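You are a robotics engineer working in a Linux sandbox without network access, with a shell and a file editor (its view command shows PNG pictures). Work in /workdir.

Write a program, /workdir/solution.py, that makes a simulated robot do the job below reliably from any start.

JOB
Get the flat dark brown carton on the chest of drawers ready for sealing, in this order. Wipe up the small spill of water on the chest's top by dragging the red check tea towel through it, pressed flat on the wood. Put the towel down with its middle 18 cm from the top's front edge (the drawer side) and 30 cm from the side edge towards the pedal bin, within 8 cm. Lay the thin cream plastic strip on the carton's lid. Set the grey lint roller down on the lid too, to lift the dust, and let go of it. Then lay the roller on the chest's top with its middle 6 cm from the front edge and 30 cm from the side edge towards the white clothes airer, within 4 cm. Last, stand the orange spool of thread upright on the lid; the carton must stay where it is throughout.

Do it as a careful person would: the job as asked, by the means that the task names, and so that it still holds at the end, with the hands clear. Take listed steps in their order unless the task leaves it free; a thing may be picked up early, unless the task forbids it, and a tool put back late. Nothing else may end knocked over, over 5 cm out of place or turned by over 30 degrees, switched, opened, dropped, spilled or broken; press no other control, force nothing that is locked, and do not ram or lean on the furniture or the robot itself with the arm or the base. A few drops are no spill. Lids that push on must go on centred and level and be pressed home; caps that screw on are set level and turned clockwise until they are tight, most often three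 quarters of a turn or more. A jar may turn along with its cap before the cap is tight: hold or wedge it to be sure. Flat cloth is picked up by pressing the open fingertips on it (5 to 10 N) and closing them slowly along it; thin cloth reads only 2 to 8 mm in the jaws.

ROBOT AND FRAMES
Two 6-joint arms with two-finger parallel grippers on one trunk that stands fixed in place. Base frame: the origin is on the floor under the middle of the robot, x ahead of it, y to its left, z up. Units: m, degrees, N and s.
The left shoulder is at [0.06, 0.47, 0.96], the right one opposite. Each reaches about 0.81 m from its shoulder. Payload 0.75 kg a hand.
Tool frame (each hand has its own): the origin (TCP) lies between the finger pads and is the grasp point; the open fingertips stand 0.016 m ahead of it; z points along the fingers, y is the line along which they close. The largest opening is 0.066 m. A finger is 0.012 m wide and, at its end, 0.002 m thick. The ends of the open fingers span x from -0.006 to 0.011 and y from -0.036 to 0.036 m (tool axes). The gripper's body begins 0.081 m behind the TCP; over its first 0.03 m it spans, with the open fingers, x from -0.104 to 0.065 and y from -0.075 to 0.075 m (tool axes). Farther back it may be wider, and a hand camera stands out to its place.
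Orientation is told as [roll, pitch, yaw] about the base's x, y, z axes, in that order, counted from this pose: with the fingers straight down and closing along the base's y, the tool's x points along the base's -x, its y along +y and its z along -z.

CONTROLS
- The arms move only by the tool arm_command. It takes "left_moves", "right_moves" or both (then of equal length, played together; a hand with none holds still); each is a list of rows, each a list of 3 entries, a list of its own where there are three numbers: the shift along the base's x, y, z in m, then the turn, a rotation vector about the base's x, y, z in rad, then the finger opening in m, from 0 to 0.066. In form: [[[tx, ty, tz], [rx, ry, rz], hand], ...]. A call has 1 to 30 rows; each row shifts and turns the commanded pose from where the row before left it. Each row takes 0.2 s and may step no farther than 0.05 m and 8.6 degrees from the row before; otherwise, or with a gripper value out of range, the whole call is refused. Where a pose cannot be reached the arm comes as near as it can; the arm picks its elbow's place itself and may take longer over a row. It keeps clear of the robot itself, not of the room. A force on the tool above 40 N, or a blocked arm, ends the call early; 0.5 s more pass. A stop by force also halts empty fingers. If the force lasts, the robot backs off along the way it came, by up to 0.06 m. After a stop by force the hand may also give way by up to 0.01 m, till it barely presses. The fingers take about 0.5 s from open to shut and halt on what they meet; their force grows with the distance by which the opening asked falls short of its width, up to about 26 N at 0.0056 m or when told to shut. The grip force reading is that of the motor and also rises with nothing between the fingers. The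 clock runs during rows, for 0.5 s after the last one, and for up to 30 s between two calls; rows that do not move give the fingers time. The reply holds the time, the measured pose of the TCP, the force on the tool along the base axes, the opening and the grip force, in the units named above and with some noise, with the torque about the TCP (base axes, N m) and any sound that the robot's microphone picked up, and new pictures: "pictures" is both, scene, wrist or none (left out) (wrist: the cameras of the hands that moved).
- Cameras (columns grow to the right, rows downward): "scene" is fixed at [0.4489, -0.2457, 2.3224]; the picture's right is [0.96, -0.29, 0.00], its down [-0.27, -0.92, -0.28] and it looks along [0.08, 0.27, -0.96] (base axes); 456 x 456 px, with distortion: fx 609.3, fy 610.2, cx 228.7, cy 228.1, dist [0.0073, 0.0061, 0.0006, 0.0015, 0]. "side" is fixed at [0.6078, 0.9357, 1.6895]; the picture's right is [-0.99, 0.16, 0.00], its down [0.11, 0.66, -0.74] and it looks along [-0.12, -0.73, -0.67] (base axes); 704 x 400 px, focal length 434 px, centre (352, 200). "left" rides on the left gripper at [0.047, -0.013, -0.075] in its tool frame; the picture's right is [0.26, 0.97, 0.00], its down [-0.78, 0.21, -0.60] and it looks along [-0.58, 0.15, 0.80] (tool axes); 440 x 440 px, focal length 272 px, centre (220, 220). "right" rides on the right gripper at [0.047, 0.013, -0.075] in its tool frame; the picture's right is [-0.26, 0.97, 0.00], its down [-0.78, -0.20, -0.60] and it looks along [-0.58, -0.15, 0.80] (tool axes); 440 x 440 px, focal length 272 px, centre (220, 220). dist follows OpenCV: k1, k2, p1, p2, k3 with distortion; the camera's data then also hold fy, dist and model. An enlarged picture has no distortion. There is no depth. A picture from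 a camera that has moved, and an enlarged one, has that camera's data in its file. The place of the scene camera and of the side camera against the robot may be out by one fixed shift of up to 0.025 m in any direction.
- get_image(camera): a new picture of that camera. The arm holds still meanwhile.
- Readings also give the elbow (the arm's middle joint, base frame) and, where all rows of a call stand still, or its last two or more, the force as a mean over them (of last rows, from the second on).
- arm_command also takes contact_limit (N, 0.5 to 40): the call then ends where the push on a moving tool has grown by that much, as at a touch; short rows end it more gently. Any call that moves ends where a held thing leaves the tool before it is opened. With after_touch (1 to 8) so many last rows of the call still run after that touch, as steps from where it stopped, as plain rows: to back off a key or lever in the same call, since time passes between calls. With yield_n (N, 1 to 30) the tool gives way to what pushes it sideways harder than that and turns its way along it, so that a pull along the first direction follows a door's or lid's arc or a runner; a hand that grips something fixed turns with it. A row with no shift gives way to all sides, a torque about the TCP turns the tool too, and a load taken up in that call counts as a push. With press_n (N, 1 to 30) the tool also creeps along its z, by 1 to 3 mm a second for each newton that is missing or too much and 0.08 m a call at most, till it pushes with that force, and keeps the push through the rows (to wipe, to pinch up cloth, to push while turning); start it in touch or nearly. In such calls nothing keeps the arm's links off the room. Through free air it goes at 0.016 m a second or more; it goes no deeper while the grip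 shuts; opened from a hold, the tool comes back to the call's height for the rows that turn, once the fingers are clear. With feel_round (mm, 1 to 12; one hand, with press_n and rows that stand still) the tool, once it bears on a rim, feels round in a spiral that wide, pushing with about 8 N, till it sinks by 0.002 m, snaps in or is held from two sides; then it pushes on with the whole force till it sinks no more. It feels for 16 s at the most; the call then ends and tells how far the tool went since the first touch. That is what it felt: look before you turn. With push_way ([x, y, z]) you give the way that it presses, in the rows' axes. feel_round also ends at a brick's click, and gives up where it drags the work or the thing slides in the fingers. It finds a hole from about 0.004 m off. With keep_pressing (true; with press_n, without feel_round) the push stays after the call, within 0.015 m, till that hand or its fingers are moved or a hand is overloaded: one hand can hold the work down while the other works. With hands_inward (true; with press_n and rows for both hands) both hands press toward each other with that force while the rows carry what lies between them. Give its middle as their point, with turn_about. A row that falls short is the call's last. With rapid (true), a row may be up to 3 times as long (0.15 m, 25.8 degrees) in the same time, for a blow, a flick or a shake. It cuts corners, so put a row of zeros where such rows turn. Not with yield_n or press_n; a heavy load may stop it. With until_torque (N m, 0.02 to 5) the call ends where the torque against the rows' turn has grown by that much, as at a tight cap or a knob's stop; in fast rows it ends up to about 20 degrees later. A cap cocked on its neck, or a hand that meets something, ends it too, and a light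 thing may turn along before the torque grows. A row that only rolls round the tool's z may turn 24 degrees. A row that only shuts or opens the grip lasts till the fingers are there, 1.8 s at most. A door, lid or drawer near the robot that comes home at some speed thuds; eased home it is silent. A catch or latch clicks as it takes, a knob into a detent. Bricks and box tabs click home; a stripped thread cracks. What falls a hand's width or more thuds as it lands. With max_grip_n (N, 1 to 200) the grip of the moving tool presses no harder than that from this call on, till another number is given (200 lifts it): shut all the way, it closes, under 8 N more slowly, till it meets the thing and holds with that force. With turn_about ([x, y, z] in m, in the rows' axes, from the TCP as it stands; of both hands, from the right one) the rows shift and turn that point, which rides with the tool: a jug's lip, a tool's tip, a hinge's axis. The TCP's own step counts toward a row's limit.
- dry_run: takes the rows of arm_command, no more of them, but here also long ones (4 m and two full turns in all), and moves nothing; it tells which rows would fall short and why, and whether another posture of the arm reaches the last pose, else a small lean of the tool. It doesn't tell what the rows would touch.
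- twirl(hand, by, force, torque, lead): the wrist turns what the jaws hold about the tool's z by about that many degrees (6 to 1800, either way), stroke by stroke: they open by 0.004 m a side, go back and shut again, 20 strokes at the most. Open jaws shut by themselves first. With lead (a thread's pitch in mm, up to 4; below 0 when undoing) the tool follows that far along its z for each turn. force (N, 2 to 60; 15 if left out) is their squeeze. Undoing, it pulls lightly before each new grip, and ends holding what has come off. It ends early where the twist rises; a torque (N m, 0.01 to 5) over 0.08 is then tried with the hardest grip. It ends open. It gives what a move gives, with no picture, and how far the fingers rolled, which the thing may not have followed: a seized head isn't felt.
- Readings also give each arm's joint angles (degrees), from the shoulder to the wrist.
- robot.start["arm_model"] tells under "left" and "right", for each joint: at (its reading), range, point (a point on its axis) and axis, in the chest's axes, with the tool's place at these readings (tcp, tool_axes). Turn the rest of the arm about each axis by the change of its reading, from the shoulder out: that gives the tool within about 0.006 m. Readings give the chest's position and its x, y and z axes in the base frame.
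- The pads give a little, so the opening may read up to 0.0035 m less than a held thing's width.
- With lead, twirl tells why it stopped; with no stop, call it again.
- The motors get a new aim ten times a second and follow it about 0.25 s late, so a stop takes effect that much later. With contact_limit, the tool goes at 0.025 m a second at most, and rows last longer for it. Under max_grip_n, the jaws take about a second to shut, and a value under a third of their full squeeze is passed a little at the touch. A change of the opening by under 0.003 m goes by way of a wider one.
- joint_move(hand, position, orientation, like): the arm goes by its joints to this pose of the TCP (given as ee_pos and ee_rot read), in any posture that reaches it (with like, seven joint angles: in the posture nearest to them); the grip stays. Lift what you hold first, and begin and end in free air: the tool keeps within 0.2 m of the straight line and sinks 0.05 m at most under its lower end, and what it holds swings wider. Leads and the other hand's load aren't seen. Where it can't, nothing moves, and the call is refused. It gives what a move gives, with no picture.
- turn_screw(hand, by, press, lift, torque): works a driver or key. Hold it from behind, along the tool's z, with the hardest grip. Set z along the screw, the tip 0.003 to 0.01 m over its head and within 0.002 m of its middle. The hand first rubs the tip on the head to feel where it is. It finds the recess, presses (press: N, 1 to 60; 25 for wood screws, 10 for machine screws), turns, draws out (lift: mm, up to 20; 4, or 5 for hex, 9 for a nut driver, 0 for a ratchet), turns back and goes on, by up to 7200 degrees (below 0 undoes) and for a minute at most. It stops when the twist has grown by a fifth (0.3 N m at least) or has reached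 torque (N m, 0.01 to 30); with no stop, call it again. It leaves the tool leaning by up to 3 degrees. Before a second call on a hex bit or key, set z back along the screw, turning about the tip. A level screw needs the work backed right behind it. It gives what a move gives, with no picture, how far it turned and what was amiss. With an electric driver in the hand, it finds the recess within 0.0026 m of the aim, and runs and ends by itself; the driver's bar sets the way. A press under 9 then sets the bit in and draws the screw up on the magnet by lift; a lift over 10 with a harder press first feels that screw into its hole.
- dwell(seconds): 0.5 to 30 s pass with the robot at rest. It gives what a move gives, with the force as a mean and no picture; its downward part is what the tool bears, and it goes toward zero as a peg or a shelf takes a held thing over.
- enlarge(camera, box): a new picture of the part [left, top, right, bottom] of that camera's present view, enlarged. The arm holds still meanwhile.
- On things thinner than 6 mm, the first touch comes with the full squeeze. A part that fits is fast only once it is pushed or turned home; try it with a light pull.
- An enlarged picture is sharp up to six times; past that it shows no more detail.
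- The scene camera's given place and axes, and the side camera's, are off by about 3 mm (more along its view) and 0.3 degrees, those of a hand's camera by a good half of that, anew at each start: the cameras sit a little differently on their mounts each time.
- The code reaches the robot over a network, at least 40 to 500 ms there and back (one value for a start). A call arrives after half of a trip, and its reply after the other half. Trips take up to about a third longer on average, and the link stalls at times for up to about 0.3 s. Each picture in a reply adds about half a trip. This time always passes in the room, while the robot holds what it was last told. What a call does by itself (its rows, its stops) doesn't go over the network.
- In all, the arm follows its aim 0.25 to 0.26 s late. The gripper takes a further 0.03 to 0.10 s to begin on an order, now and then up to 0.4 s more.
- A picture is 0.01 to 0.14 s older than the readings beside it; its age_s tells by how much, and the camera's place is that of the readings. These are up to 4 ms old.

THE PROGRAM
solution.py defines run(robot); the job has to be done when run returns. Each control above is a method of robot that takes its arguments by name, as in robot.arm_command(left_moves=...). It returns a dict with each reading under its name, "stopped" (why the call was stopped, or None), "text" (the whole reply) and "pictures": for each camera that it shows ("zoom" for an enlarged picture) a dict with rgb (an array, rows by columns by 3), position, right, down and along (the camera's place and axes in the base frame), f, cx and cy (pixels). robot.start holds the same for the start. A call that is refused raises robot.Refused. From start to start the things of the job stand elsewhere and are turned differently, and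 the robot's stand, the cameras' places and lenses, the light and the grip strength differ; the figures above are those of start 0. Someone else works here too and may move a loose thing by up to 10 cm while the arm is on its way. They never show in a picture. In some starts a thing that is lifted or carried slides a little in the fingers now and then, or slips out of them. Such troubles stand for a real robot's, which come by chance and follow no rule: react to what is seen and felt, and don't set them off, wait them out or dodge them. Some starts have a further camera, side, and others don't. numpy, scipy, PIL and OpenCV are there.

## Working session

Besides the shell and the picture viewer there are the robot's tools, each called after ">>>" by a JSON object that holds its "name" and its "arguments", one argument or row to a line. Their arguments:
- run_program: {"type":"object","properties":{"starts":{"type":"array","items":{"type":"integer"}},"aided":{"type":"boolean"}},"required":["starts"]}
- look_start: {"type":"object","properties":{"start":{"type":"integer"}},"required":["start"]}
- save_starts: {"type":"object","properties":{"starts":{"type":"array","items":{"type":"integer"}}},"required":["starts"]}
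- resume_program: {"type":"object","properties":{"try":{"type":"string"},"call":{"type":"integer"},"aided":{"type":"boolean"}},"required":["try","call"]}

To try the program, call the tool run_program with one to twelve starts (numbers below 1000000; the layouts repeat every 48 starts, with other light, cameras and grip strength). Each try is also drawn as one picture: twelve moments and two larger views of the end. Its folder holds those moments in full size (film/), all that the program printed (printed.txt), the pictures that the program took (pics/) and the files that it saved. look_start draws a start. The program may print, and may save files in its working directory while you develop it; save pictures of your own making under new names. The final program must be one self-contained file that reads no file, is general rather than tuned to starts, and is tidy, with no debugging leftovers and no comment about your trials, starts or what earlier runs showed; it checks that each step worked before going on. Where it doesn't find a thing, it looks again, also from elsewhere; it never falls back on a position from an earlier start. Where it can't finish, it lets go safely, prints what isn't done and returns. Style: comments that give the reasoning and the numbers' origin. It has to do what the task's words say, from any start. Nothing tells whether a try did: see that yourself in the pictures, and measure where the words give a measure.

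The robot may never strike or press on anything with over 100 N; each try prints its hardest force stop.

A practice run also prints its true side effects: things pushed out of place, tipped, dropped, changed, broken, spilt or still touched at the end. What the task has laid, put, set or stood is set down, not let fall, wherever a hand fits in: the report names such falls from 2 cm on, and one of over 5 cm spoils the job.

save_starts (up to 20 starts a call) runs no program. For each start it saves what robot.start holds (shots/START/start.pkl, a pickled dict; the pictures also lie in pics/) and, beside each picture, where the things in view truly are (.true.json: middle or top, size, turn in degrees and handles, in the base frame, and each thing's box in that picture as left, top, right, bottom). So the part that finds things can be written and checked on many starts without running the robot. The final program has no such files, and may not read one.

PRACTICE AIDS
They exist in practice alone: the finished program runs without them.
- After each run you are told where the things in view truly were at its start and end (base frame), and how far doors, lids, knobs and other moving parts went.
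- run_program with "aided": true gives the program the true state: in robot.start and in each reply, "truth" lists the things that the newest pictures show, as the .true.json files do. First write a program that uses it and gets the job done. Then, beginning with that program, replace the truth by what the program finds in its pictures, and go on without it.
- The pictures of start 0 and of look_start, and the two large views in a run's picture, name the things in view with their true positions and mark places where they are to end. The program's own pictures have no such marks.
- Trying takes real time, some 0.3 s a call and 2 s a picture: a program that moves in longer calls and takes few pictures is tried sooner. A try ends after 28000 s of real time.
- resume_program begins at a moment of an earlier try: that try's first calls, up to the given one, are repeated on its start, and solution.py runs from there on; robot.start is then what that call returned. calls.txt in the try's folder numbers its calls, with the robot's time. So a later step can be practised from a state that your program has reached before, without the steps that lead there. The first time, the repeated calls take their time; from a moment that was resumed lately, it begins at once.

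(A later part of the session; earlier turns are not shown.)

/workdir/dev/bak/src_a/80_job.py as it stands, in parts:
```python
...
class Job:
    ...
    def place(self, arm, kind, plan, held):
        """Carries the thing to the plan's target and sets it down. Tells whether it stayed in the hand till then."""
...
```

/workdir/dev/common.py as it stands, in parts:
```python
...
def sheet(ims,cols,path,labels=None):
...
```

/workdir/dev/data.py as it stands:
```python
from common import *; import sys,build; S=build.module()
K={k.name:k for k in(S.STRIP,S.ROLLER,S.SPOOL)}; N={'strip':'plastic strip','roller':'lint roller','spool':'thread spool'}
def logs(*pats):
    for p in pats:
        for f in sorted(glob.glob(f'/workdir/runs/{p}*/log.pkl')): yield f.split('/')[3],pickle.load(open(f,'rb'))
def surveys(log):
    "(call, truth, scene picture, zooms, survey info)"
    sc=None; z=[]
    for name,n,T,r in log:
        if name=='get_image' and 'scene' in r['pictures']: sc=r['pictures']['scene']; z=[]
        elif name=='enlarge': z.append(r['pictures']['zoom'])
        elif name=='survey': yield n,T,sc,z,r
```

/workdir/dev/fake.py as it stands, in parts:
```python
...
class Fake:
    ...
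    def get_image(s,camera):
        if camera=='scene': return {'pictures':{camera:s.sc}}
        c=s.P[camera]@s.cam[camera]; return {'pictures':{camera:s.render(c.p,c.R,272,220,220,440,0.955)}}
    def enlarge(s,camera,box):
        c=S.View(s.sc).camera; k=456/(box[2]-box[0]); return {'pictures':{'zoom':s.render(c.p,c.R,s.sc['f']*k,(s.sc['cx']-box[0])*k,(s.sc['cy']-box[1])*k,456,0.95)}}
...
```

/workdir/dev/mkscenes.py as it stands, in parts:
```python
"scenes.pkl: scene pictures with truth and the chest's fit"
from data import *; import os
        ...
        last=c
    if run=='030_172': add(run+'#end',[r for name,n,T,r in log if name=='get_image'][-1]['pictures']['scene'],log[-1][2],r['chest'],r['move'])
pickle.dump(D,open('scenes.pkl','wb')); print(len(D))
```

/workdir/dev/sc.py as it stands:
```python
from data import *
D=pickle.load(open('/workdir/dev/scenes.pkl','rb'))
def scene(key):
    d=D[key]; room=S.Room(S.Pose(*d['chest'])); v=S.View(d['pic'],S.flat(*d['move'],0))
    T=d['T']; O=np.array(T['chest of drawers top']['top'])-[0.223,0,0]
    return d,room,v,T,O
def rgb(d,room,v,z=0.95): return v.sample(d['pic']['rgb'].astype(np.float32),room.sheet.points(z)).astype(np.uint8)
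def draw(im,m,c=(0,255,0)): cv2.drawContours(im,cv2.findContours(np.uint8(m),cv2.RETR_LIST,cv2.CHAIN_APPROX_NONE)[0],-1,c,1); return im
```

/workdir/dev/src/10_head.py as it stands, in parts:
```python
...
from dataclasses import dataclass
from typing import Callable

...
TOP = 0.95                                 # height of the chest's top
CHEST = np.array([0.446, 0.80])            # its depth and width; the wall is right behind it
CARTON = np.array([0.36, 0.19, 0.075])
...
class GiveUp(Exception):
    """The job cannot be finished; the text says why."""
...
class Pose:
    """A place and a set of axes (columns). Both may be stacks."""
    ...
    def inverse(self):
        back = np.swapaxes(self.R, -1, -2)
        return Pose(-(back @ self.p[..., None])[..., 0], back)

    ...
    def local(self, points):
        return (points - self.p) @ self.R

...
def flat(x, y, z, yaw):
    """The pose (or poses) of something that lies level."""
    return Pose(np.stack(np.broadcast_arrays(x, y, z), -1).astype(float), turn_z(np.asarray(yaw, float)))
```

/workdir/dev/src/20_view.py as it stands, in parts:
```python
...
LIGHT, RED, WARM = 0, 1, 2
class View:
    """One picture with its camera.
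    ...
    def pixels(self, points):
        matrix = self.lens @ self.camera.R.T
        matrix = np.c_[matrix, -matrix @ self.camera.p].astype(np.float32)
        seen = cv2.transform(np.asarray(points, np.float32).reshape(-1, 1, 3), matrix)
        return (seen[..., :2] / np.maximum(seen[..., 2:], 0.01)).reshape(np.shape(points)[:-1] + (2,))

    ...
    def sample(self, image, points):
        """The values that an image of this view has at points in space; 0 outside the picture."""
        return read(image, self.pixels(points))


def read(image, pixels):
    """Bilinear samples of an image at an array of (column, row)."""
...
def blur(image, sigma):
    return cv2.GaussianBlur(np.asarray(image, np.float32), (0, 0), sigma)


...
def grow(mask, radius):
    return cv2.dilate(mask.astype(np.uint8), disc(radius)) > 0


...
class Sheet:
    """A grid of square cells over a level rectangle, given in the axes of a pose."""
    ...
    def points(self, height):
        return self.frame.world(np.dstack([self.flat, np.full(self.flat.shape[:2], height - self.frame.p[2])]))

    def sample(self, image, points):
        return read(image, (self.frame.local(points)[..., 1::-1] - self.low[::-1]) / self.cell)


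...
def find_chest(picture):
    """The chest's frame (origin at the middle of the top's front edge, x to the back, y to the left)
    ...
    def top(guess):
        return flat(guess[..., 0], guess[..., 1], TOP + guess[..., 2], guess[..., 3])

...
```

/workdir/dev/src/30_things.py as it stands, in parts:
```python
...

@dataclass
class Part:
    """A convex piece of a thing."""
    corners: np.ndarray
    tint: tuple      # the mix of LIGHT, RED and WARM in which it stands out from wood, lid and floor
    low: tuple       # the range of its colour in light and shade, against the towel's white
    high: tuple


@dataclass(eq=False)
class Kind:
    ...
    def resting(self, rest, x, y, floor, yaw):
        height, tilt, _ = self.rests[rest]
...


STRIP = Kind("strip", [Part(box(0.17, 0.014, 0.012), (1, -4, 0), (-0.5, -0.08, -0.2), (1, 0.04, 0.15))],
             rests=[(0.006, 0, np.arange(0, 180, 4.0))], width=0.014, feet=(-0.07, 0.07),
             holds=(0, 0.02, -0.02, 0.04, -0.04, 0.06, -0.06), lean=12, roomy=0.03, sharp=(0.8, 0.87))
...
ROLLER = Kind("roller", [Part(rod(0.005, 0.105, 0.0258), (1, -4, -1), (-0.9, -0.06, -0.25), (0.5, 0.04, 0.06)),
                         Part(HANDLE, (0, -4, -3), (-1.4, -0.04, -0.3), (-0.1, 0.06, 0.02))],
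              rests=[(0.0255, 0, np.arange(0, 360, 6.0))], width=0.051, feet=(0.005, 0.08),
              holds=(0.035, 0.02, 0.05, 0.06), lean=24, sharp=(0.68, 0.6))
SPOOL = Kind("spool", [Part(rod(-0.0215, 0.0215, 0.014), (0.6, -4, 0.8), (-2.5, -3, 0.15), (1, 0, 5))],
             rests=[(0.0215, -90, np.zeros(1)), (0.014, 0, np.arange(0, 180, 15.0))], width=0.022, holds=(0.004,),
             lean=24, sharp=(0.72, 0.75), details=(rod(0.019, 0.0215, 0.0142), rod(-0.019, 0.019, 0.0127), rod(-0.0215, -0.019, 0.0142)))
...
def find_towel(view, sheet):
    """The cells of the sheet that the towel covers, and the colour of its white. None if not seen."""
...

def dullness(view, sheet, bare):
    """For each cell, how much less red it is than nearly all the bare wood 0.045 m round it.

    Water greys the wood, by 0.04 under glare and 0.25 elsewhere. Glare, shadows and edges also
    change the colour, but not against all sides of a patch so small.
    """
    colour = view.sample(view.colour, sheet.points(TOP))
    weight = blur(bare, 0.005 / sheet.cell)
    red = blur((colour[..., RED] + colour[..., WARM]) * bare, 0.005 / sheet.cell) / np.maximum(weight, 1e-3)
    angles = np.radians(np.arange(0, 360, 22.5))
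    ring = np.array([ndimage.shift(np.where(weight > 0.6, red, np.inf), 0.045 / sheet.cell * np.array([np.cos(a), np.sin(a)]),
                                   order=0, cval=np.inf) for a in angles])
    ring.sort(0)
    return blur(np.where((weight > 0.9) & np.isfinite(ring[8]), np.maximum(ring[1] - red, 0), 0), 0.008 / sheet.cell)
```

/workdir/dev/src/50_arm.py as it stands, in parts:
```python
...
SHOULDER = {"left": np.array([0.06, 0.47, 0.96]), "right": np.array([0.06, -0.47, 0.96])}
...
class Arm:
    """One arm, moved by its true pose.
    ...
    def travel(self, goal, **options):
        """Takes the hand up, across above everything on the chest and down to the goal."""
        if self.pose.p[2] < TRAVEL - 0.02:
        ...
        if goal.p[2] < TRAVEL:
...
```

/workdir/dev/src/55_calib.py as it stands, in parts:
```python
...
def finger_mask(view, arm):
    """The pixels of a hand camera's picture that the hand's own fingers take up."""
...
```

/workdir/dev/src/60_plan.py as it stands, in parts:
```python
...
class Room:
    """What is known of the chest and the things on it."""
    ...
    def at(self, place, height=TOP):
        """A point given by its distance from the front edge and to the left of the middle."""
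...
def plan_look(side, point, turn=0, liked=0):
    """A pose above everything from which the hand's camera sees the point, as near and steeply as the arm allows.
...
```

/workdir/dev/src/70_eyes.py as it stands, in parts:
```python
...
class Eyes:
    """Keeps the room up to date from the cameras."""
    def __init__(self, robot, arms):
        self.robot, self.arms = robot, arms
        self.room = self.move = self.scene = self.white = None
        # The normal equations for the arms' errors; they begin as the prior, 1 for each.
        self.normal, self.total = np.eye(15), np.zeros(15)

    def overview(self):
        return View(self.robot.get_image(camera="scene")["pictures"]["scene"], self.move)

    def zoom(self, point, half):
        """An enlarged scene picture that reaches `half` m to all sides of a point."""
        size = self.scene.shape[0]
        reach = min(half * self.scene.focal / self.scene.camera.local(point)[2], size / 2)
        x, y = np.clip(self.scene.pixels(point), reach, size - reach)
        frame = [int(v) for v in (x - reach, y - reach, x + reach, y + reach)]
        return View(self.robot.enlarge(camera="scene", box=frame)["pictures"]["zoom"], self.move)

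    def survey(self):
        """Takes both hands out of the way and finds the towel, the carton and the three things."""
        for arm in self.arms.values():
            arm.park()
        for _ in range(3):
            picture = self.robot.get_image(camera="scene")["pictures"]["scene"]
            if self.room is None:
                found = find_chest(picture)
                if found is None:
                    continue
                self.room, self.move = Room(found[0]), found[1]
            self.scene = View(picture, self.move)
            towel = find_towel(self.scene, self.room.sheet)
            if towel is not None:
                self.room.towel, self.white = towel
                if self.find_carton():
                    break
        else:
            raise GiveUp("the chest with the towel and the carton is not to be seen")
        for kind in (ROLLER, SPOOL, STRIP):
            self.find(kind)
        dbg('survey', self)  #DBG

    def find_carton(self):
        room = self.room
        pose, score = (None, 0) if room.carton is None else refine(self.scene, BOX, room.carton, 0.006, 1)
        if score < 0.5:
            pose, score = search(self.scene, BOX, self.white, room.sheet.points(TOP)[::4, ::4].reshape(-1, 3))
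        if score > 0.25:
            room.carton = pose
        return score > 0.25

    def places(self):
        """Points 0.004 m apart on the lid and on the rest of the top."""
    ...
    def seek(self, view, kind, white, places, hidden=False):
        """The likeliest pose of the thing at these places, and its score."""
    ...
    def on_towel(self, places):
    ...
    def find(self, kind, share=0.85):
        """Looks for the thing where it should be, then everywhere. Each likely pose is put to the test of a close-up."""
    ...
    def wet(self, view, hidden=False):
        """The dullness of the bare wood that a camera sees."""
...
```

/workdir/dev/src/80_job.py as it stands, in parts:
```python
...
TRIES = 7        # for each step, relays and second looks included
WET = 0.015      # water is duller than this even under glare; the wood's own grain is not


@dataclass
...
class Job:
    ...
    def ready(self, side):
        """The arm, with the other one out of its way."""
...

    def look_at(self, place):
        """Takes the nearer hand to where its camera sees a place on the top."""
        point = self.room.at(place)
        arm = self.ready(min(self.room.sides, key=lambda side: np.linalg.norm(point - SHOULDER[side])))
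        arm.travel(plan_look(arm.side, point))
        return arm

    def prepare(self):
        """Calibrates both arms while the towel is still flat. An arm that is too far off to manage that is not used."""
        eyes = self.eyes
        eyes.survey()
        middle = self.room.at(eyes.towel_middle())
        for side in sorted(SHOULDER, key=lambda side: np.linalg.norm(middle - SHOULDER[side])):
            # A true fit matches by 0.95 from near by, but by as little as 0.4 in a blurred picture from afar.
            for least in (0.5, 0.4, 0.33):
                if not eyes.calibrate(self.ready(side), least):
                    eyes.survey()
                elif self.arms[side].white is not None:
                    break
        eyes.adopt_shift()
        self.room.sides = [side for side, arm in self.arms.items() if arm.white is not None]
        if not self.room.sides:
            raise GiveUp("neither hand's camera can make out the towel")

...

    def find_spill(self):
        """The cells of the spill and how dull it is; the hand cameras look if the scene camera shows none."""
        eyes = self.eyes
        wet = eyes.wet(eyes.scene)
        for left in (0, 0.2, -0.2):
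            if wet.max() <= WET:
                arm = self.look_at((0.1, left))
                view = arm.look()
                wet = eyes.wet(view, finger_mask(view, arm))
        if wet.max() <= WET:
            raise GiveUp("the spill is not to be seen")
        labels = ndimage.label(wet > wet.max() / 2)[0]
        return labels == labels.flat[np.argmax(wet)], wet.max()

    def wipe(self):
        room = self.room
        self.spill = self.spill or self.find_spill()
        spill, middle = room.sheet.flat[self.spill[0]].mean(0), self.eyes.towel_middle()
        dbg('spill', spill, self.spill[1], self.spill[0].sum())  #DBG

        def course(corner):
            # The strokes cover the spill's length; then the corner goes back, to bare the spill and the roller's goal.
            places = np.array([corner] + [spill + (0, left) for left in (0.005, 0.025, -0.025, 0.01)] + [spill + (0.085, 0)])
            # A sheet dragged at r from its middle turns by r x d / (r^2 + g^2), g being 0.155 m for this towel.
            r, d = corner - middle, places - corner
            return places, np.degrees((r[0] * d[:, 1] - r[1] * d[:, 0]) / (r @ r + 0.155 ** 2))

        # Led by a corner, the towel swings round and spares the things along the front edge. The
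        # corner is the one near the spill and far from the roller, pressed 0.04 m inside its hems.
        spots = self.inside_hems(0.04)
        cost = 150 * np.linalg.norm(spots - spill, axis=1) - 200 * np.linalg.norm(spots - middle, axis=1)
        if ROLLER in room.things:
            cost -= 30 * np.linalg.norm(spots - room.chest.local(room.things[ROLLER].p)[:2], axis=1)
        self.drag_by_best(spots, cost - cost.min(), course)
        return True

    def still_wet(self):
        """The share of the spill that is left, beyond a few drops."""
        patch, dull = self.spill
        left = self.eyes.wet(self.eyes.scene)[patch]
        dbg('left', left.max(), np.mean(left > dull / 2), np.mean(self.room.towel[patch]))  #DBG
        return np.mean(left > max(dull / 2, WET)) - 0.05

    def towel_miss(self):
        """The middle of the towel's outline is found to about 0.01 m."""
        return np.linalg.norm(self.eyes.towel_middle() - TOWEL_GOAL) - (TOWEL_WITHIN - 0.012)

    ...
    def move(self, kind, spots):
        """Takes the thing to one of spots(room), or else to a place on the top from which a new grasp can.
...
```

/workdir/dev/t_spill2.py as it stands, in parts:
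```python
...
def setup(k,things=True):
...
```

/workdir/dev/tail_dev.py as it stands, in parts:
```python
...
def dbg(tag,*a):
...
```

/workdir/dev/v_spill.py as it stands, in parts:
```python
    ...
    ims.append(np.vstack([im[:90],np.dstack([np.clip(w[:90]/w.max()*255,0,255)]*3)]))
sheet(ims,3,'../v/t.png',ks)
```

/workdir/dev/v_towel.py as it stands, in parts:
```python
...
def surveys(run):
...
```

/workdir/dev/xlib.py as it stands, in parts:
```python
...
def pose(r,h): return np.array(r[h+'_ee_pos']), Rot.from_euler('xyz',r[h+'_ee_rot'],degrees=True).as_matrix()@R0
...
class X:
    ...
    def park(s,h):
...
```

View /workdir/v/t.png

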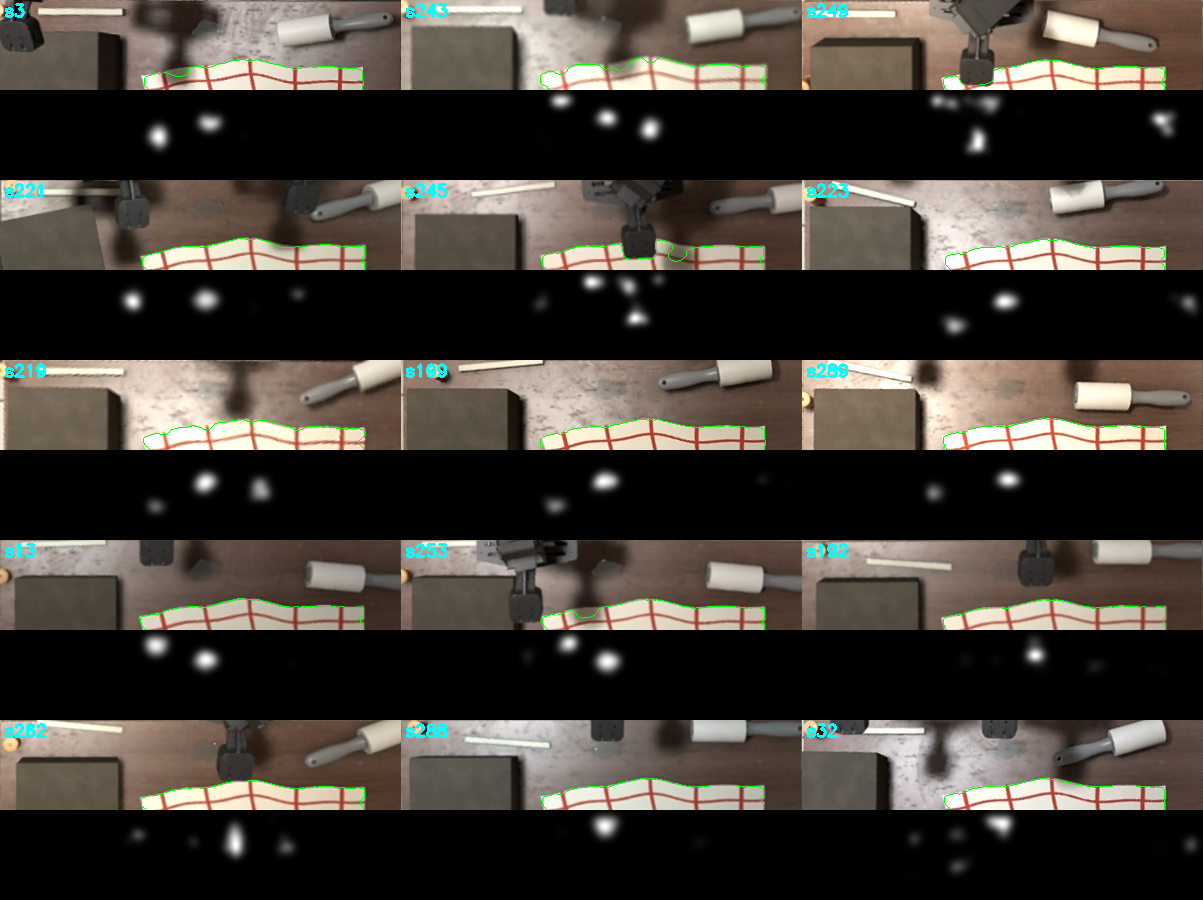

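```bash
cd /workdir/dev; cat > t_spill3.py <<'EOF'
from t_spill2 import *
class A: pass
ims=[];L=[]
for run,log in logs(*sys.argv[1:]):
    k=next((k for k in D if k.startswith(run.replace('_start','_')+'#')),None)
    if k is None: continue
    d,room,v,e=setup(k); w0=e.wet(v); last=None; out=f'{run[4:]:9s} scene {w0.max():.3f}'; at=room.sheet.flat.reshape(-1,2)
    true=np.linalg.norm(room.sheet.flat-(0.06,0.01),axis=-1)<0.02; far=~S.grow(true,12); out+=f'/{w0[far].max():.3f} |'
    sights=[]
    for name,n,T,r in log:
        if name=='get_image' and 'scene' not in r['pictures']: last=r['pictures']
        if name=='sight' and last: sights.append((r,last))
    for r,pics in sights:
        side=r['side']; rb=A(); rb.start=r['reply']; arm=S.Arm(rb,side); arm.errors=[q for q,_ in sights if q['side']==side][-1]['errors']
        view=S.View(pics[side],arm.pose@arm.reading.inverse()); hid=S.finger_mask(view,arm); w=e.wet(view,hid)
        vis=view.sample(~hid,room.sheet.points(.95))[true].mean()
        out+=f' {side[0]} {w[true].max():.3f}/{w[far].max():.3f}' if vis>.9 else f' {side[0]}   -  /{w[far].max():.3f}'
        if vis>.9 and len(ims)<15: ims.append(np.vstack([view.sample(pics[side]['rgb'].astype(np.float32),room.sheet.points(.95))[:90],np.dstack([np.clip(w[:90]/(w.max()+1e-6)*255,0,255)]*3)])); L.append(run[9:]+side[0])
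    print(out)
sheet(ims,3,'../v/t.png',L)
EOF
python t_spill3.py 030 029 028
```

```text
start144  scene 0.078/0.004 | l   -  /0.000 l   -  /0.000 l   -  /0.000 r   -  /0.008 r 0.210/0.001 r 0.217/0.005
start147  scene 0.060/0.001 | r   -  /0.000 r   -  /0.000 r   -  /0.000 l   -  /0.000 l   -  /0.000 l   -  /0.000
start149  scene 0.130/0.006 | l   -  /0.000 l   -  /0.000 l   -  /0.000 r 0.217/0.006 r 0.198/0.003 r 0.216/0.004
start151  scene 0.055/0.007 | l   -  /0.001 l 0.078/0.002 l   -  /0.000 r 0.208/0.004 r 0.205/0.005 r 0.204/0.006
start155  scene 0.148/0.001 | l   -  /0.000 l 0.000/0.000 l   -  /0.000 r 0.200/0.004 r 0.204/0.003 r 0.203/0.009
start156  scene 0.059/0.007 | l   -  /0.001 l   -  /0.000 l   -  /0.000 r 0.217/0.004 r 0.212/0.005 r 0.212/0.004
start158  scene 0.035/0.008 | l   -  /0.000 l 0.006/0.000 l   -  /0.000 r 0.213/0.009 r   -  /0.003 r 0.210/0.006
start161  scene 0.038/0.006 | l   -  /0.000 l   -  /0.000 l   -  /0.000 r 0.213/0.012 r 0.182/0.004 r 0.214/0.007
start163  scene 0.095/0.013 | l   -  /0.000 l   -  /0.000 l   -  /0.000 r 0.223/0.001 r   -  /0.001 r 0.214/0.015
start169  scene 0.153/0.021 | l 0.000/0.000 l 0.093/0.001 l   -  /0.000 r 0.202/0.006 r 0.206/0.004 r 0.202/0.004
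start172  scene 0.091/0.007 | l   -  /0.000 l   -  /0.000 l   -  /0.000 r 0.214/0.045 r 0.214/0.030 r 0.214/0.048
start177  scene 0.039/0.010 | l   -  /0.000 l 0.009/0.000 l   -  /0.000 r 0.207/0.006 r 0.208/0.009 r 0.209/0.006
start107  scene 0.070/0.010 | l   -  /0.000 l 0.007/0.000 l   -  /0.000 r 0.201/0.004 r 0.204/0.007 r 0.204/0.005
start108  scene 0.095/0.006 | l   -  /0.001 l 0.000/0.000 l   -  /0.000 r 0.212/0.005 r 0.211/0.007 r 0.211/0.006
start110  scene 0.111/0.001 | l   -  /0.000 l 0.000/0.000 l   -  /0.000 r 0.215/0.005 r   -  /0.001 r 0.215/0.007
start117  scene 0.028/0.014 | l   -  /0.000 l 0.043/0.001 l   -  /0.000 r 0.212/0.008 r 0.216/0.004 r 0.210/0.003
start61   scene 0.064/0.011 | r   -  /0.000 r   -  /0.000 r   -  /0.000 l   -  /0.006 l   -  /0.000 l   -  /0.000
```

View /workdir/v/t.png

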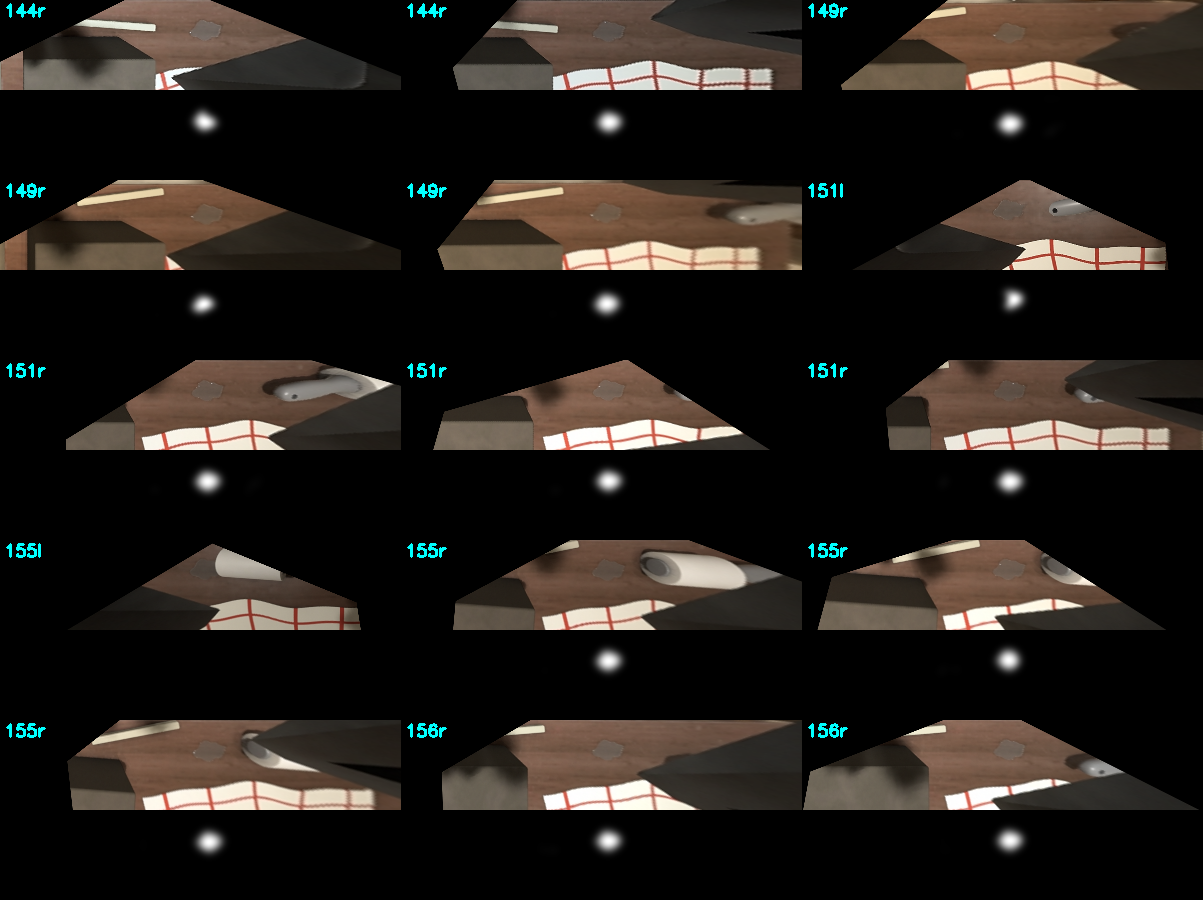

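```bash
cd /workdir/runs; for r in 027* 028* 029* 030*; do echo -n "${r#*start}: "; grep -h -e " spill " -e " left " $r/log.txt | grep -v -e drag -e plan -e sight -e done -e again -e HITCH | awk '{if($3=="spill")printf "%.3f>",$(NF-1); else if($3=="left") printf "%.3f(c%.1f) ",$4,$6}'; echo -n " | "; done; echo; grep -c "" /workdir/dev/fake.py; cat /workdir/dev/fake.py
```

```text
22: 0.159>0.000(c0.0)  | 23: 0.126>0.000(c0.0)  | 24: 0.084>0.000(c0.0)  | 27: 0.050>0.000(c0.0)  | 28: 0.162>0.000(c0.0)  | 29: 0.136>0.000(c0.0)  | 30: 0.159>0.001(c0.0)  | 32: 0.036>0.000(c0.0)  | 33: 0.038>0.007(c0.0)  | 34: 0.075>0.013(c0.0)  | 54: 0.093>0.000(c0.0)  | 60: 0.096>0.000(c0.0)  | 22: 0.160>0.000(c0.0)  | 29: 0.136>0.000(c0.0)  | 49: 0.094>0.000(c0.0)  | 50: 0.038>0.001(c0.0)  | 55: 0.031>0.000(c0.0)  | 56: 0.060>0.000(c0.0)  | 57: 0.031>0.000(c0.0)  | 58: 0.076>0.000(c0.0)  | 61: 0.057>0.000(c0.0)  | 62: 0.114>0.000(c0.0)  | 65: 0.112>0.000(c0.0)  | 83: 0.043>0.000(c0.0)  | 102: 0.045>0.000(c0.0)  | 104: 0.046>0.001(c0.0)  | 106: 0.080>0.000(c0.0)  | 107: 0.079>0.000(c0.0)  | 108: 0.091>0.000(c0.0)  | 110: 0.113>0.000(c0.0)  | 113: 0.058>0.000(c0.0)  | 117: 0.021>0.000(c0.0)  | 121: 0.039>0.000(c0.0)  | 122: 0.044>0.000(c0.0)  | 127: 0.049>0.011(c0.0)  | 131: 0.039>0.000(c0.0)  | 144: 0.078>0.000(c0.0)  | 147: 0.057>0.020(c0.0)  | 149: 0.133>0.000(c0.0)  | 151: 0.055>0.010(c0.0)  | 155: 0.149>0.000(c0.0)  | 156: 0.059>0.000(c0.0)  | 158: 0.028>0.000(c0.0)  | 161: 0.034>0.000(c0.0)  | 163: 0.100>0.000(c0.0)  | 169: 0.149>0.000(c0.0)  | 172: 0.196>0.024(c0.0)  | 177: 0.037>0.000(c0.0)  | 
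53
"""Stand-in robot for smoke tests: ideal arms, frozen scene; each step is entered once."""
from common import *; import sys,importlib.util,os
from scipy.spatial.transform import Rotation as Rot
os.makedirs('/tmp/fk',exist_ok=True); os.chdir('/tmp/fk'); open('log.txt','w')
sp=importlib.util.spec_from_file_location('solution','/workdir/solution.py'); S=importlib.util.module_from_spec(sp); sys.modules['solution']=S; sp.loader.exec_module(S)
class Fake:
    class Refused(Exception): pass
    def __init__(s,n):
        s.start,T=load(n); s.start['truth']=list(T.values()); s.st=dict(s.start); s.sc=s.start['pictures']['scene']; s.P={}; s.cam={}; s.w=0.026
        for h in('left','right'):
            s.P[h]=S.Pose(np.array(s.st[h+'_ee_pos']),Rot.from_euler('xyz',s.st[h+'_ee_rot'],degrees=True).as_matrix()@S.DOWN); s.cam[h]=s.P[h].inverse()@S.View(s.start['pictures'][h]).camera
    def render(s,pos,R,f,cx,cy,n,z):
        u,v=np.meshgrid(np.arange(n)+.5,np.arange(n)+.5); d=np.dstack([(u-cx)/f,(v-cy)/f,0*u+1])@R.T
        W=pos+d*((z-pos[2])/np.minimum(d[...,2],-0.01))[...,None]; q=proj(s.sc,W).astype(np.float32)-.5
        return dict(rgb=cv2.remap(s.sc['rgb'],q[...,0],q[...,1],cv2.INTER_CUBIC),position=pos,right=R[:,0],down=R[:,1],along=R[:,2],f=f,cx=cx,cy=cy)
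    def get_image(s,camera):
        if camera=='scene': return {'pictures':{camera:s.sc}}
        c=s.P[camera]@s.cam[camera]; return {'pictures':{camera:s.render(c.p,c.R,272,220,220,440,0.955)}}
    def enlarge(s,camera,box):
        c=S.View(s.sc).camera; k=456/(box[2]-box[0]); return {'pictures':{'zoom':s.render(c.p,c.R,s.sc['f']*k,(s.sc['cx']-box[0])*k,(s.sc['cy']-box[1])*k,456,0.95)}}
    def arm_command(s,pictures='none',**kw):
        pics={}
        for h in s.P:
            if h+'_moves' not in kw: continue
            assert 1<=len(kw[h+'_moves'])<=30
            for t,r,g in kw[h+'_moves']:
                assert np.linalg.norm(t)<=0.05 and np.linalg.norm(r)<=np.radians(8.6) and 0<=g<=0.066,(t,r,g)
                s.P[h]=s.P[h].twisted(np.r_[r,t]); s.st['clock']+=0.2
            s.st['clock']+=0.7
            s.st.update({h+'_ee_pos':s.P[h].p,h+'_ee_rot':Rot.from_matrix(s.P[h].R@S.DOWN).as_euler('xyz',True),h+'_finger_gap':max(g,s.w)})
            c=s.P[h]@s.cam[h]
            if pictures!='none': pics[h]=s.render(c.p,c.R,272,220,220,440,0.96)
        if pictures=='both': pics['scene']=s.sc
        return dict(s.st,pictures=pics,stopped=None)
f=Fake(int(sys.argv[1])); job=S.Job(S.Rec(f)); S.TRIES=9
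for k in (S.STRIP,S.ROLLER,S.SPOOL): k.sharp=(0.05,0.05)
import tracemalloc,resource,time
PK={}
def wrap(o,n):
    f=getattr(o,n)
    def g(*a,**k):
        base=tracemalloc.get_traced_memory()[0]; tracemalloc.reset_peak(); t=time.time(); r=f(*a,**k); e=PK.setdefault(n,[0,0,0]); e[0]=max(e[0],(tracemalloc.get_traced_memory()[1]-base)>>20); e[1]=round(e[1]+time.time()-t,1); e[2]+=1; return r
    setattr(o,n,g)
if len(sys.argv)>2:
    tracemalloc.start()
    for n in('find_chest','search','plan_move','with_sequel','plan_drag','plan_look','find_towel','dullness'): wrap(S,n)
    wrap(S.Pattern,'rough'); wrap(S.Pattern,'align'); wrap(S.Eyes,'close_look'); wrap(S.Eyes,'confirm')
job.prepare()
for step,w in zip(job.steps(),(0.002,0.002,0.014,0.05,0.05,0.02)):
    f.w=w
    try: job.work(step)
    except S.GiveUp as e: print(step.name,e)
print(PK,resource.getrusage(0).ru_maxrss>>10)
```

```bash
cd /workdir/dev; cat > v_left.py <<'EOF'
from t_spill2 import *
ims=[];L=[]
for run,log in logs(*sys.argv[1:]):
    sv=list(surveys(log))
    for n,T,sc,z,r in (sv[1],sv[2],sv[3]):
        room=S.Room(S.Pose(*r['chest'])); v=S.View(sc,S.flat(*r['move'],0)); sh=S.Sheet(room.chest,(0,-0.1),(0.15,0.1),0.0005)
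        im=v.sample(sc['rgb'].astype(np.float32),sh.points(.95)); m=im[80:160,150:300].mean()
        ims.append(np.clip((im-m)*2.2+130,0,255)); L.append(f'{run[9:]}#{n}')
sheet(ims,3,'../v/t.png',L)
EOF
python v_left.py 030_start147 030_start151 030_start144
```

```text
(no output)
```

View /workdir/v/t.png

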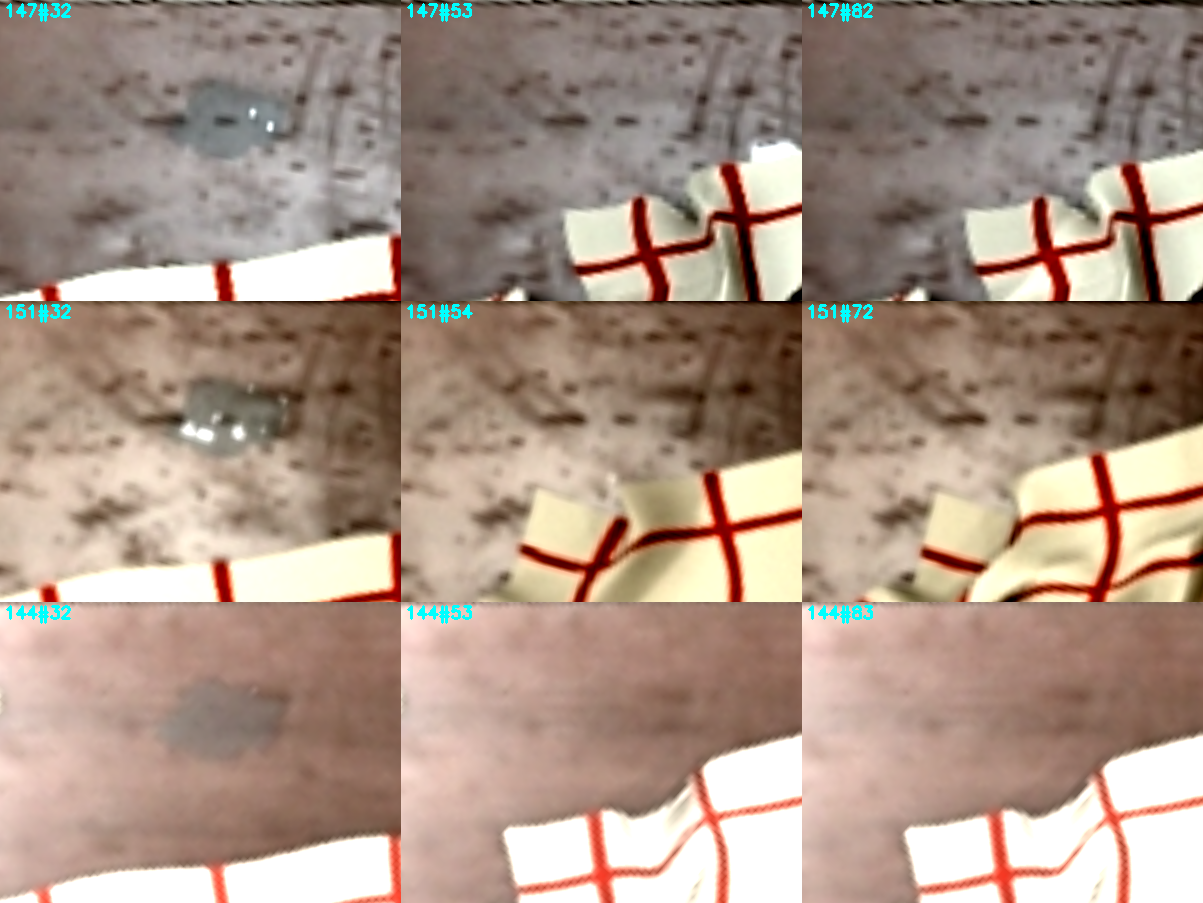

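```bash
cd /workdir/dev; python - <<'EOF'
def sub(p,old,new):
    t=open(p).read(); assert t.count(old)==1,(p,old,t.count(old)); open(p,'w').write(t.replace(old,new))
def between(p,a,b,new):
    t=open(p).read(); i=t.index(a); j=t.index(b,i) if b else len(t); open(p,'w').write(t[:i]+new+t[j:])
between('src/30_things.py','def dullness',None,'''def dullness(view, sheet, bare):
    """For each cell, how much less red it is than nearly all the bare wood 0.045 m round it.

    Water greys the wood, by 0.04 under glare and 0.25 elsewhere. Glare, shadows and edges also
    change the colour, but not against all sides of a patch so small. Pale things do, but unlike
    water they are much lighter than the wood as well.
    """
    colour = view.sample(view.colour, sheet.points(TOP))
    weight = blur(bare, 0.005 / sheet.cell)
    red, light = (blur(image * bare, 0.005 / sheet.cell) / np.maximum(weight, 1e-3)
                  for image in (colour[..., RED] + colour[..., WARM], colour[..., LIGHT]))
    angles = np.radians(np.arange(0, 360, 22.5))
    ring = 0.045 / sheet.cell * np.c_[np.cos(angles), np.sin(angles)]
    reds, lights = (np.sort([ndimage.shift(np.where(weight > 0.6, image, np.inf), by, order=0, cval=np.inf) for by in ring], 0)
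                    for image in (red, light))
    watery = (weight > 0.9) & np.isfinite(reds[8]) & (light < lights[8] + 0.25)
    return blur(np.maximum(np.where(watery, reds[1] - red, 0), 0), 0.008 / sheet.cell)
''')
sub('src/70_eyes.py','self.room = self.move = self.scene = self.white = None','self.room = self.move = self.whole = self.scene = self.white = None')
between('src/70_eyes.py','    def overview','    def find_carton','''    def zoom(self, point, half):
        """An enlarged scene picture that reaches `half` m to all sides of a point."""
        whole, point = self.whole, point - self.move.p
        size = whole.shape[0]
        reach = min(half * whole.focal / whole.camera.local(point)[2], size / 2)
        x, y = np.clip(whole.pixels(point), reach, size - reach)
        frame = [int(v) for v in (x - reach, y - reach, x + reach, y + reach)]
        return View(self.robot.enlarge(camera="scene", box=frame)["pictures"]["zoom"], self.move)

    def overview(self):
        """A picture that just holds the top with the lid, so that a pixel is 0.002 m whatever the lens."""
        return self.zoom(self.room.top.p, np.linalg.norm(CHEST) / 2 + 0.025)

    def find_top(self):
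        for _ in range(3):
            picture = self.robot.get_image(camera="scene")["pictures"]["scene"]
            found = find_chest(picture)
            if found is not None:
                self.room, self.move, self.whole = Room(found[0]), found[1], View(picture)
                return
        raise GiveUp("the chest is not to be seen")

    def survey(self):
        """Takes both hands out of the way and finds the towel, the carton and the three things."""
        for arm in self.arms.values():
            arm.park()
        if self.room is None:
            self.find_top()
        for _ in range(3):
            self.scene = self.overview()
            towel = find_towel(self.scene, self.room.sheet)
            if towel is not None:
                self.room.towel, self.white = towel
                if self.find_carton():
                    break
        else:
            raise GiveUp("the towel or the carton is not to be seen")
        for kind in (ROLLER, SPOOL, STRIP):
            self.find(kind)
        dbg('survey', self)  #DBG

''')
p='src/80_job.py'
sub(p,'''WET = 0.015      # water is duller than this even under glare; the wood's own grain is not
''','''WET = 0.015      # water is duller than this even under glare
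PLAIN = 0.08     # the wood's own grain and the lamp's reflection are never nearly this dull
''')
between(p,'    def look_at','    def prepare','''    def look_at(self, place, side=None):
        """Takes a hand, by default the nearer one, to where its camera sees a place on the top."""
        point = self.room.at(place)
        arm = self.ready(side or min(self.room.sides, key=lambda each: np.linalg.norm(point - SHOULDER[each])))
        arm.travel(plan_look(arm.side, point))
        return arm

''')
between(p,'    def find_spill','    def wipe','''    def wetness(self, place=None, side=None):
        """The top's dullness as the scene camera sees it, or a hand's camera that looks at a place."""
        if place is None:
            return self.eyes.wet(self.eyes.scene)
        arm = self.look_at(place, side)
        view = arm.look()
        return self.eyes.wet(view, finger_mask(view, arm))

    def find_spill(self):
        """Glare veils the water, so the hands look from other sides until one camera shows it plainly."""
        wet, look = self.wetness(), ()
        likeliest = self.room.sheet.flat.reshape(-1, 2)[np.argmax(wet)]
        for other in product([likeliest, (0.1, 0), (0.1, 0.2), (0.1, -0.2)], self.room.sides[::-1]):
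            if wet.max() < PLAIN:
                wet, look = max((wet, look), (self.wetness(*other), other), key=lambda seen: seen[0].max())
        if wet.max() < WET:
            raise GiveUp("the spill is not to be seen")
        labels = ndimage.label(wet > wet.max() / 2)[0]
        return Spill(labels == labels.flat[np.argmax(wet)], wet.max(), look)

''')
sub(p,'room.sheet.flat[self.spill[0]].mean(0)','room.sheet.flat[self.spill.cells].mean(0)')
sub(p,"dbg('spill', spill, self.spill[1], self.spill[0].sum())","dbg('spill', spill, self.spill.look[1:], self.spill.dull, self.spill.cells.sum())")
between(p,'        patch, dull = self.spill','    def towel_miss','''        left = self.wetness(*self.spill.look)[self.spill.cells]
        dbg('left', left.max(), np.mean(left > self.spill.dull / 3), np.mean(self.room.towel[self.spill.cells]))  #DBG
        return np.mean(left > max(self.spill.dull / 3, WET)) - 0.05

''')
sub(p,'''@dataclass
class Load:''','''@dataclass
class Spill:
    cells: np.ndarray
    dull: float
    look: tuple       # the place and the hand of the look that showed it best; empty for the scene camera


@dataclass
class Load:''')
sub('src/10_head.py','from typing import','from itertools import product\nfrom typing import')
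EOF
python - <<'EOF'
import re
p='/workdir/dev/data.py'; t=open(p).read()
t=t.replace("        elif name=='enlarge': z.append","        elif name=='enlarge' and abs(r['pictures']['zoom']['f']*0.00212/np.linalg.norm(np.array(r['pictures']['zoom']['position'])[2]-0.95)-1)<0.25: sc=r['pictures']['zoom']; z=[]\n        elif name=='enlarge': z.append")
open(p,'w').write(t)
EOF
python -c "
import numpy as np; np.set_printoptions(suppress=True,linewidth=150); import runpy; runpy.run_path('t_spill2.py',run_name='__main__')" | sed -n '1,20p'; python t_spill3.py 030 | cut -c1-130
```

```text
fresh 145
[[  18.    -135.     113.       0.011    0.      18.    -188.      -0.785]
 [  27.28    -4.     132.92     0.028    0.001   25.92  -176.      -0.499]
 [  59.      11.     228.       0.079    0.009   76.     -88.      -0.041]
 [  65.      96.08   258.       0.172    0.127  382.     381.36     0.159]
 [ 103.     160.     262.       0.295    0.162  384.     384.       0.864]]
s245         at   95   69 n 131 0.026 second 0.025 at   24  -20 dL -0.14
s249         at  103  -49 n 190 0.011 second 0.010 at   58  316 dL -0.37
s243         at   78   98 n 189 0.041 second 0.037 at   20  -82 dL 0.51
s13          at   59   11 n 226 0.129 second 0.122 at   30  -90 dL -0.27
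s223         at   62    6 n 193 0.029 second 0.020 at  112  -96 dL -0.06
s4           at   18   62 n 121 0.033 second 0.024 at   58    6 dL -0.61
s291         at   58   11 n 175 0.032 second 0.023 at   70 -142 dL 0.17
s195         at   51   18 n 183 0.044 second 0.034 at   80   94 dL 0.17
s260         at   51   55 n 113 0.025 second 0.012 at   60   -8 dL -0.69
s219         at   64   10 n 217 0.037 second 0.024 at   78  120 dL 0.00
s3           at   65   19 n 202 0.037 second 0.023 at  104  -82 dL -0.33
s199         at   61    7 n 233 0.028 second 0.014 at  112  -92 dL -0.06
029_117#6    at   58    9 n 196 0.028 second 0.014 at  110  -98 dL -0.08
s289         at   58   12 n 170 0.032 second 0.015 at   86 -138 dL -0.09
start144  scene 0.078/0.004 | l   -  /0.000 l   -  /0.000 l   -  /0.000 r   -  /0.008 r 0.210/0.001 r 0.217/0.005
start147  scene 0.060/0.001 | r   -  /0.000 r   -  /0.000 r   -  /0.000 l   -  /0.000 l   -  /0.000 l   -  /0.000
start149  scene 0.130/0.006 | l   -  /0.000 l   -  /0.000 l   -  /0.000 r 0.217/0.006 r 0.198/0.003 r 0.216/0.004
start151  scene 0.055/0.007 | l   -  /0.001 l 0.078/0.002 l   -  /0.000 r 0.208/0.004 r 0.205/0.005 r 0.204/0.006
start155  scene 0.148/0.001 | l   -  /0.000 l 0.000/0.000 l   -  /0.000 r 0.200/0.004 r 0.204/0.003 r 0.203/0.009
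start156  scene 0.059/0.007 | l   -  /0.001 l   -  /0.000 l   -  /0.000 r 0.217/0.004 r 0.212/0.005 r 0.212/0.004
start158  scene 0.035/0.008 | l   -  /0.000 l 0.006/0.000 l   -  /0.000 r 0.213/0.009 r   -  /0.003 r 0.210/0.006
start161  scene 0.038/0.006 | l   -  /0.000 l   -  /0.000 l   -  /0.000 r 0.213/0.012 r 0.182/0.004 r 0.214/0.007
start163  scene 0.095/0.013 | l   -  /0.000 l   -  /0.000 l   -  /0.000 r 0.223/0.001 r   -  /0.001 r 0.214/0.015
start169  scene 0.153/0.021 | l 0.000/0.000 l 0.093/0.001 l   -  /0.000 r 0.202/0.006 r 0.206/0.004 r 0.202/0.004
start172  scene 0.091/0.007 | l   -  /0.000 l   -  /0.000 l   -  /0.000 r 0.214/0.045 r 0.214/0.030 r 0.214/0.048
start177  scene 0.039/0.010 | l   -  /0.000 l 0.009/0.000 l   -  /0.000 r 0.207/0.006 r 0.208/0.009 r 0.209/0.006
```

```bash
cd /workdir/dev; cat > t_all.py <<'EOF'
from sc import *
bad=[]; E=[]; ims=[]; L=[]
for k in [k for k in D if k[0]=='s'][int(sys.argv[1])::2]:
    d,room,v,T,O=scene(k); e=S.Eyes(None,None); e.room=room; e.scene=v; sh=room.chest.p-O
    room.towel,e.white=S.find_towel(v,room.sheet)
    if not e.find_carton(): print(k,'NO CARTON'); continue
    c=T['brown carton']; er=(room.carton.p-sh-c['centre'])*1000; a=(room.carton.yaw-c['yaw']+90)%180-90; out=''
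    E.append([*er[:2],a,room.chest.yaw])
    if np.linalg.norm(er)>8 or abs(a)>2: out+=f' carton {er.round()} {a:.1f}'
    pl=e.places(); cloth=e.on_towel(pl)
    for kind in (S.ROLLER,S.SPOOL,S.STRIP):
        t=T.get(N[kind.name])
        if not t: continue
        un=np.ones(len(pl),bool); sc=[]
        for i in range(3):
            g,s=e.seek(v,kind,e.white,pl[~cloth&un]); sc.append(round(float(s),2))
            if g is None: break
            if np.linalg.norm(g.p-sh-t['centre'])<0.025: break
            un&=np.linalg.norm((pl-g.p)[:,:2],axis=1)>0.025
        ok=g is not None and np.linalg.norm(g.p-sh-t['centre'])<0.025 and s>0.1
        if not ok or i>0 or s<0.2: out+=f' {kind.name} {"ok" if ok else "MISS"} {sc}'
        room.things[kind]=kind.resting(0,*(t['centre']+sh)[:2],0.95,t['yaw'])
    if out: print(k,out)
print(np.percentile(E,[0,5,50,95,100],axis=0).round(1))
EOF
(python t_all.py 0 > /tmp/a0.txt 2>&1 &  python t_all.py 1 > /tmp/a1.txt 2>&1; wait); cat /tmp/a0.txt /tmp/a1.txt
```

```text
s12  carton [-1.  9.  0.] 0.4
s20  roller MISS [0.27, 0.26, 0.26]
s197  roller MISS [0.25, 0.2, 0.19]
s221  strip ok [0.47, 0.44, 0.22]
s291  strip ok [0.47, 0.47]
[[-7.1 -2.1 -0.5 -0.4]
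 [-3.5 -1.2 -0.4 -0.3]
 [-0.5  0.5  0.   0. ]
 [ 2.1  5.3  0.4  0.3]
 [ 4.9  9.3  0.4  0.6]]
s5  roller MISS [0.21, 0.2, 0.18]
s7  strip MISS [0.4, 0.4, 0.37]
s29  strip MISS [0.3, 0.39, 0.28]
s33  carton [ 1. 11.  0.] 0.2
s196  strip MISS [0.33, 0.36, 0.27]
s204  strip ok [0.45, 0.4, 0.32]
s210  carton [ 8. 18.  0.] -0.6
s220  strip MISS [0.46, 0.31, 0.41]
s224  strip MISS [0.28, 0.27, 0.2]
s244  strip MISS [0.29, 0.25, 0.41]
s254  strip MISS [0.44, 0.4, 0.41]
s268  strip MISS [0.38, 0.33, 0.28]
s270  roller MISS [0.26, 0.26, 0.25]
s272  strip MISS [0.41, 0.26, 0.25]
[[-7.6 -1.8 -0.7 -0.3]
 [-4.9 -1.2 -0.6 -0.3]
 [-0.4  0.9  0.   0. ]
 [ 1.6  7.5  0.4  0.3]
 [ 8.3 17.7  0.6  0.5]]
```

```bash
cd /workdir/dev; python - <<'EOF'
from sc import *
ks='s20 s197 s221 s291 s5 s7 s29 s196 s204 s220 s224 s244 s254 s268 s270 s272 s210 s33'.split(); ims=[]
for k in ks:
    d,room,v,T,O=scene(k); room.sheet=S.Sheet(room.chest,(-0.04,-0.44),(0.16,0.36),0.002); im=rgb(d,room,v)
    cv2.line(im,(20,20),(400,20),(0,255,0),1); cv2.line(im,(20,20),(20,100),(0,255,0),1); ims.append(im)
sheet(ims,3,'../v/t.png',ks)
EOF
```

```text
(no output)
```

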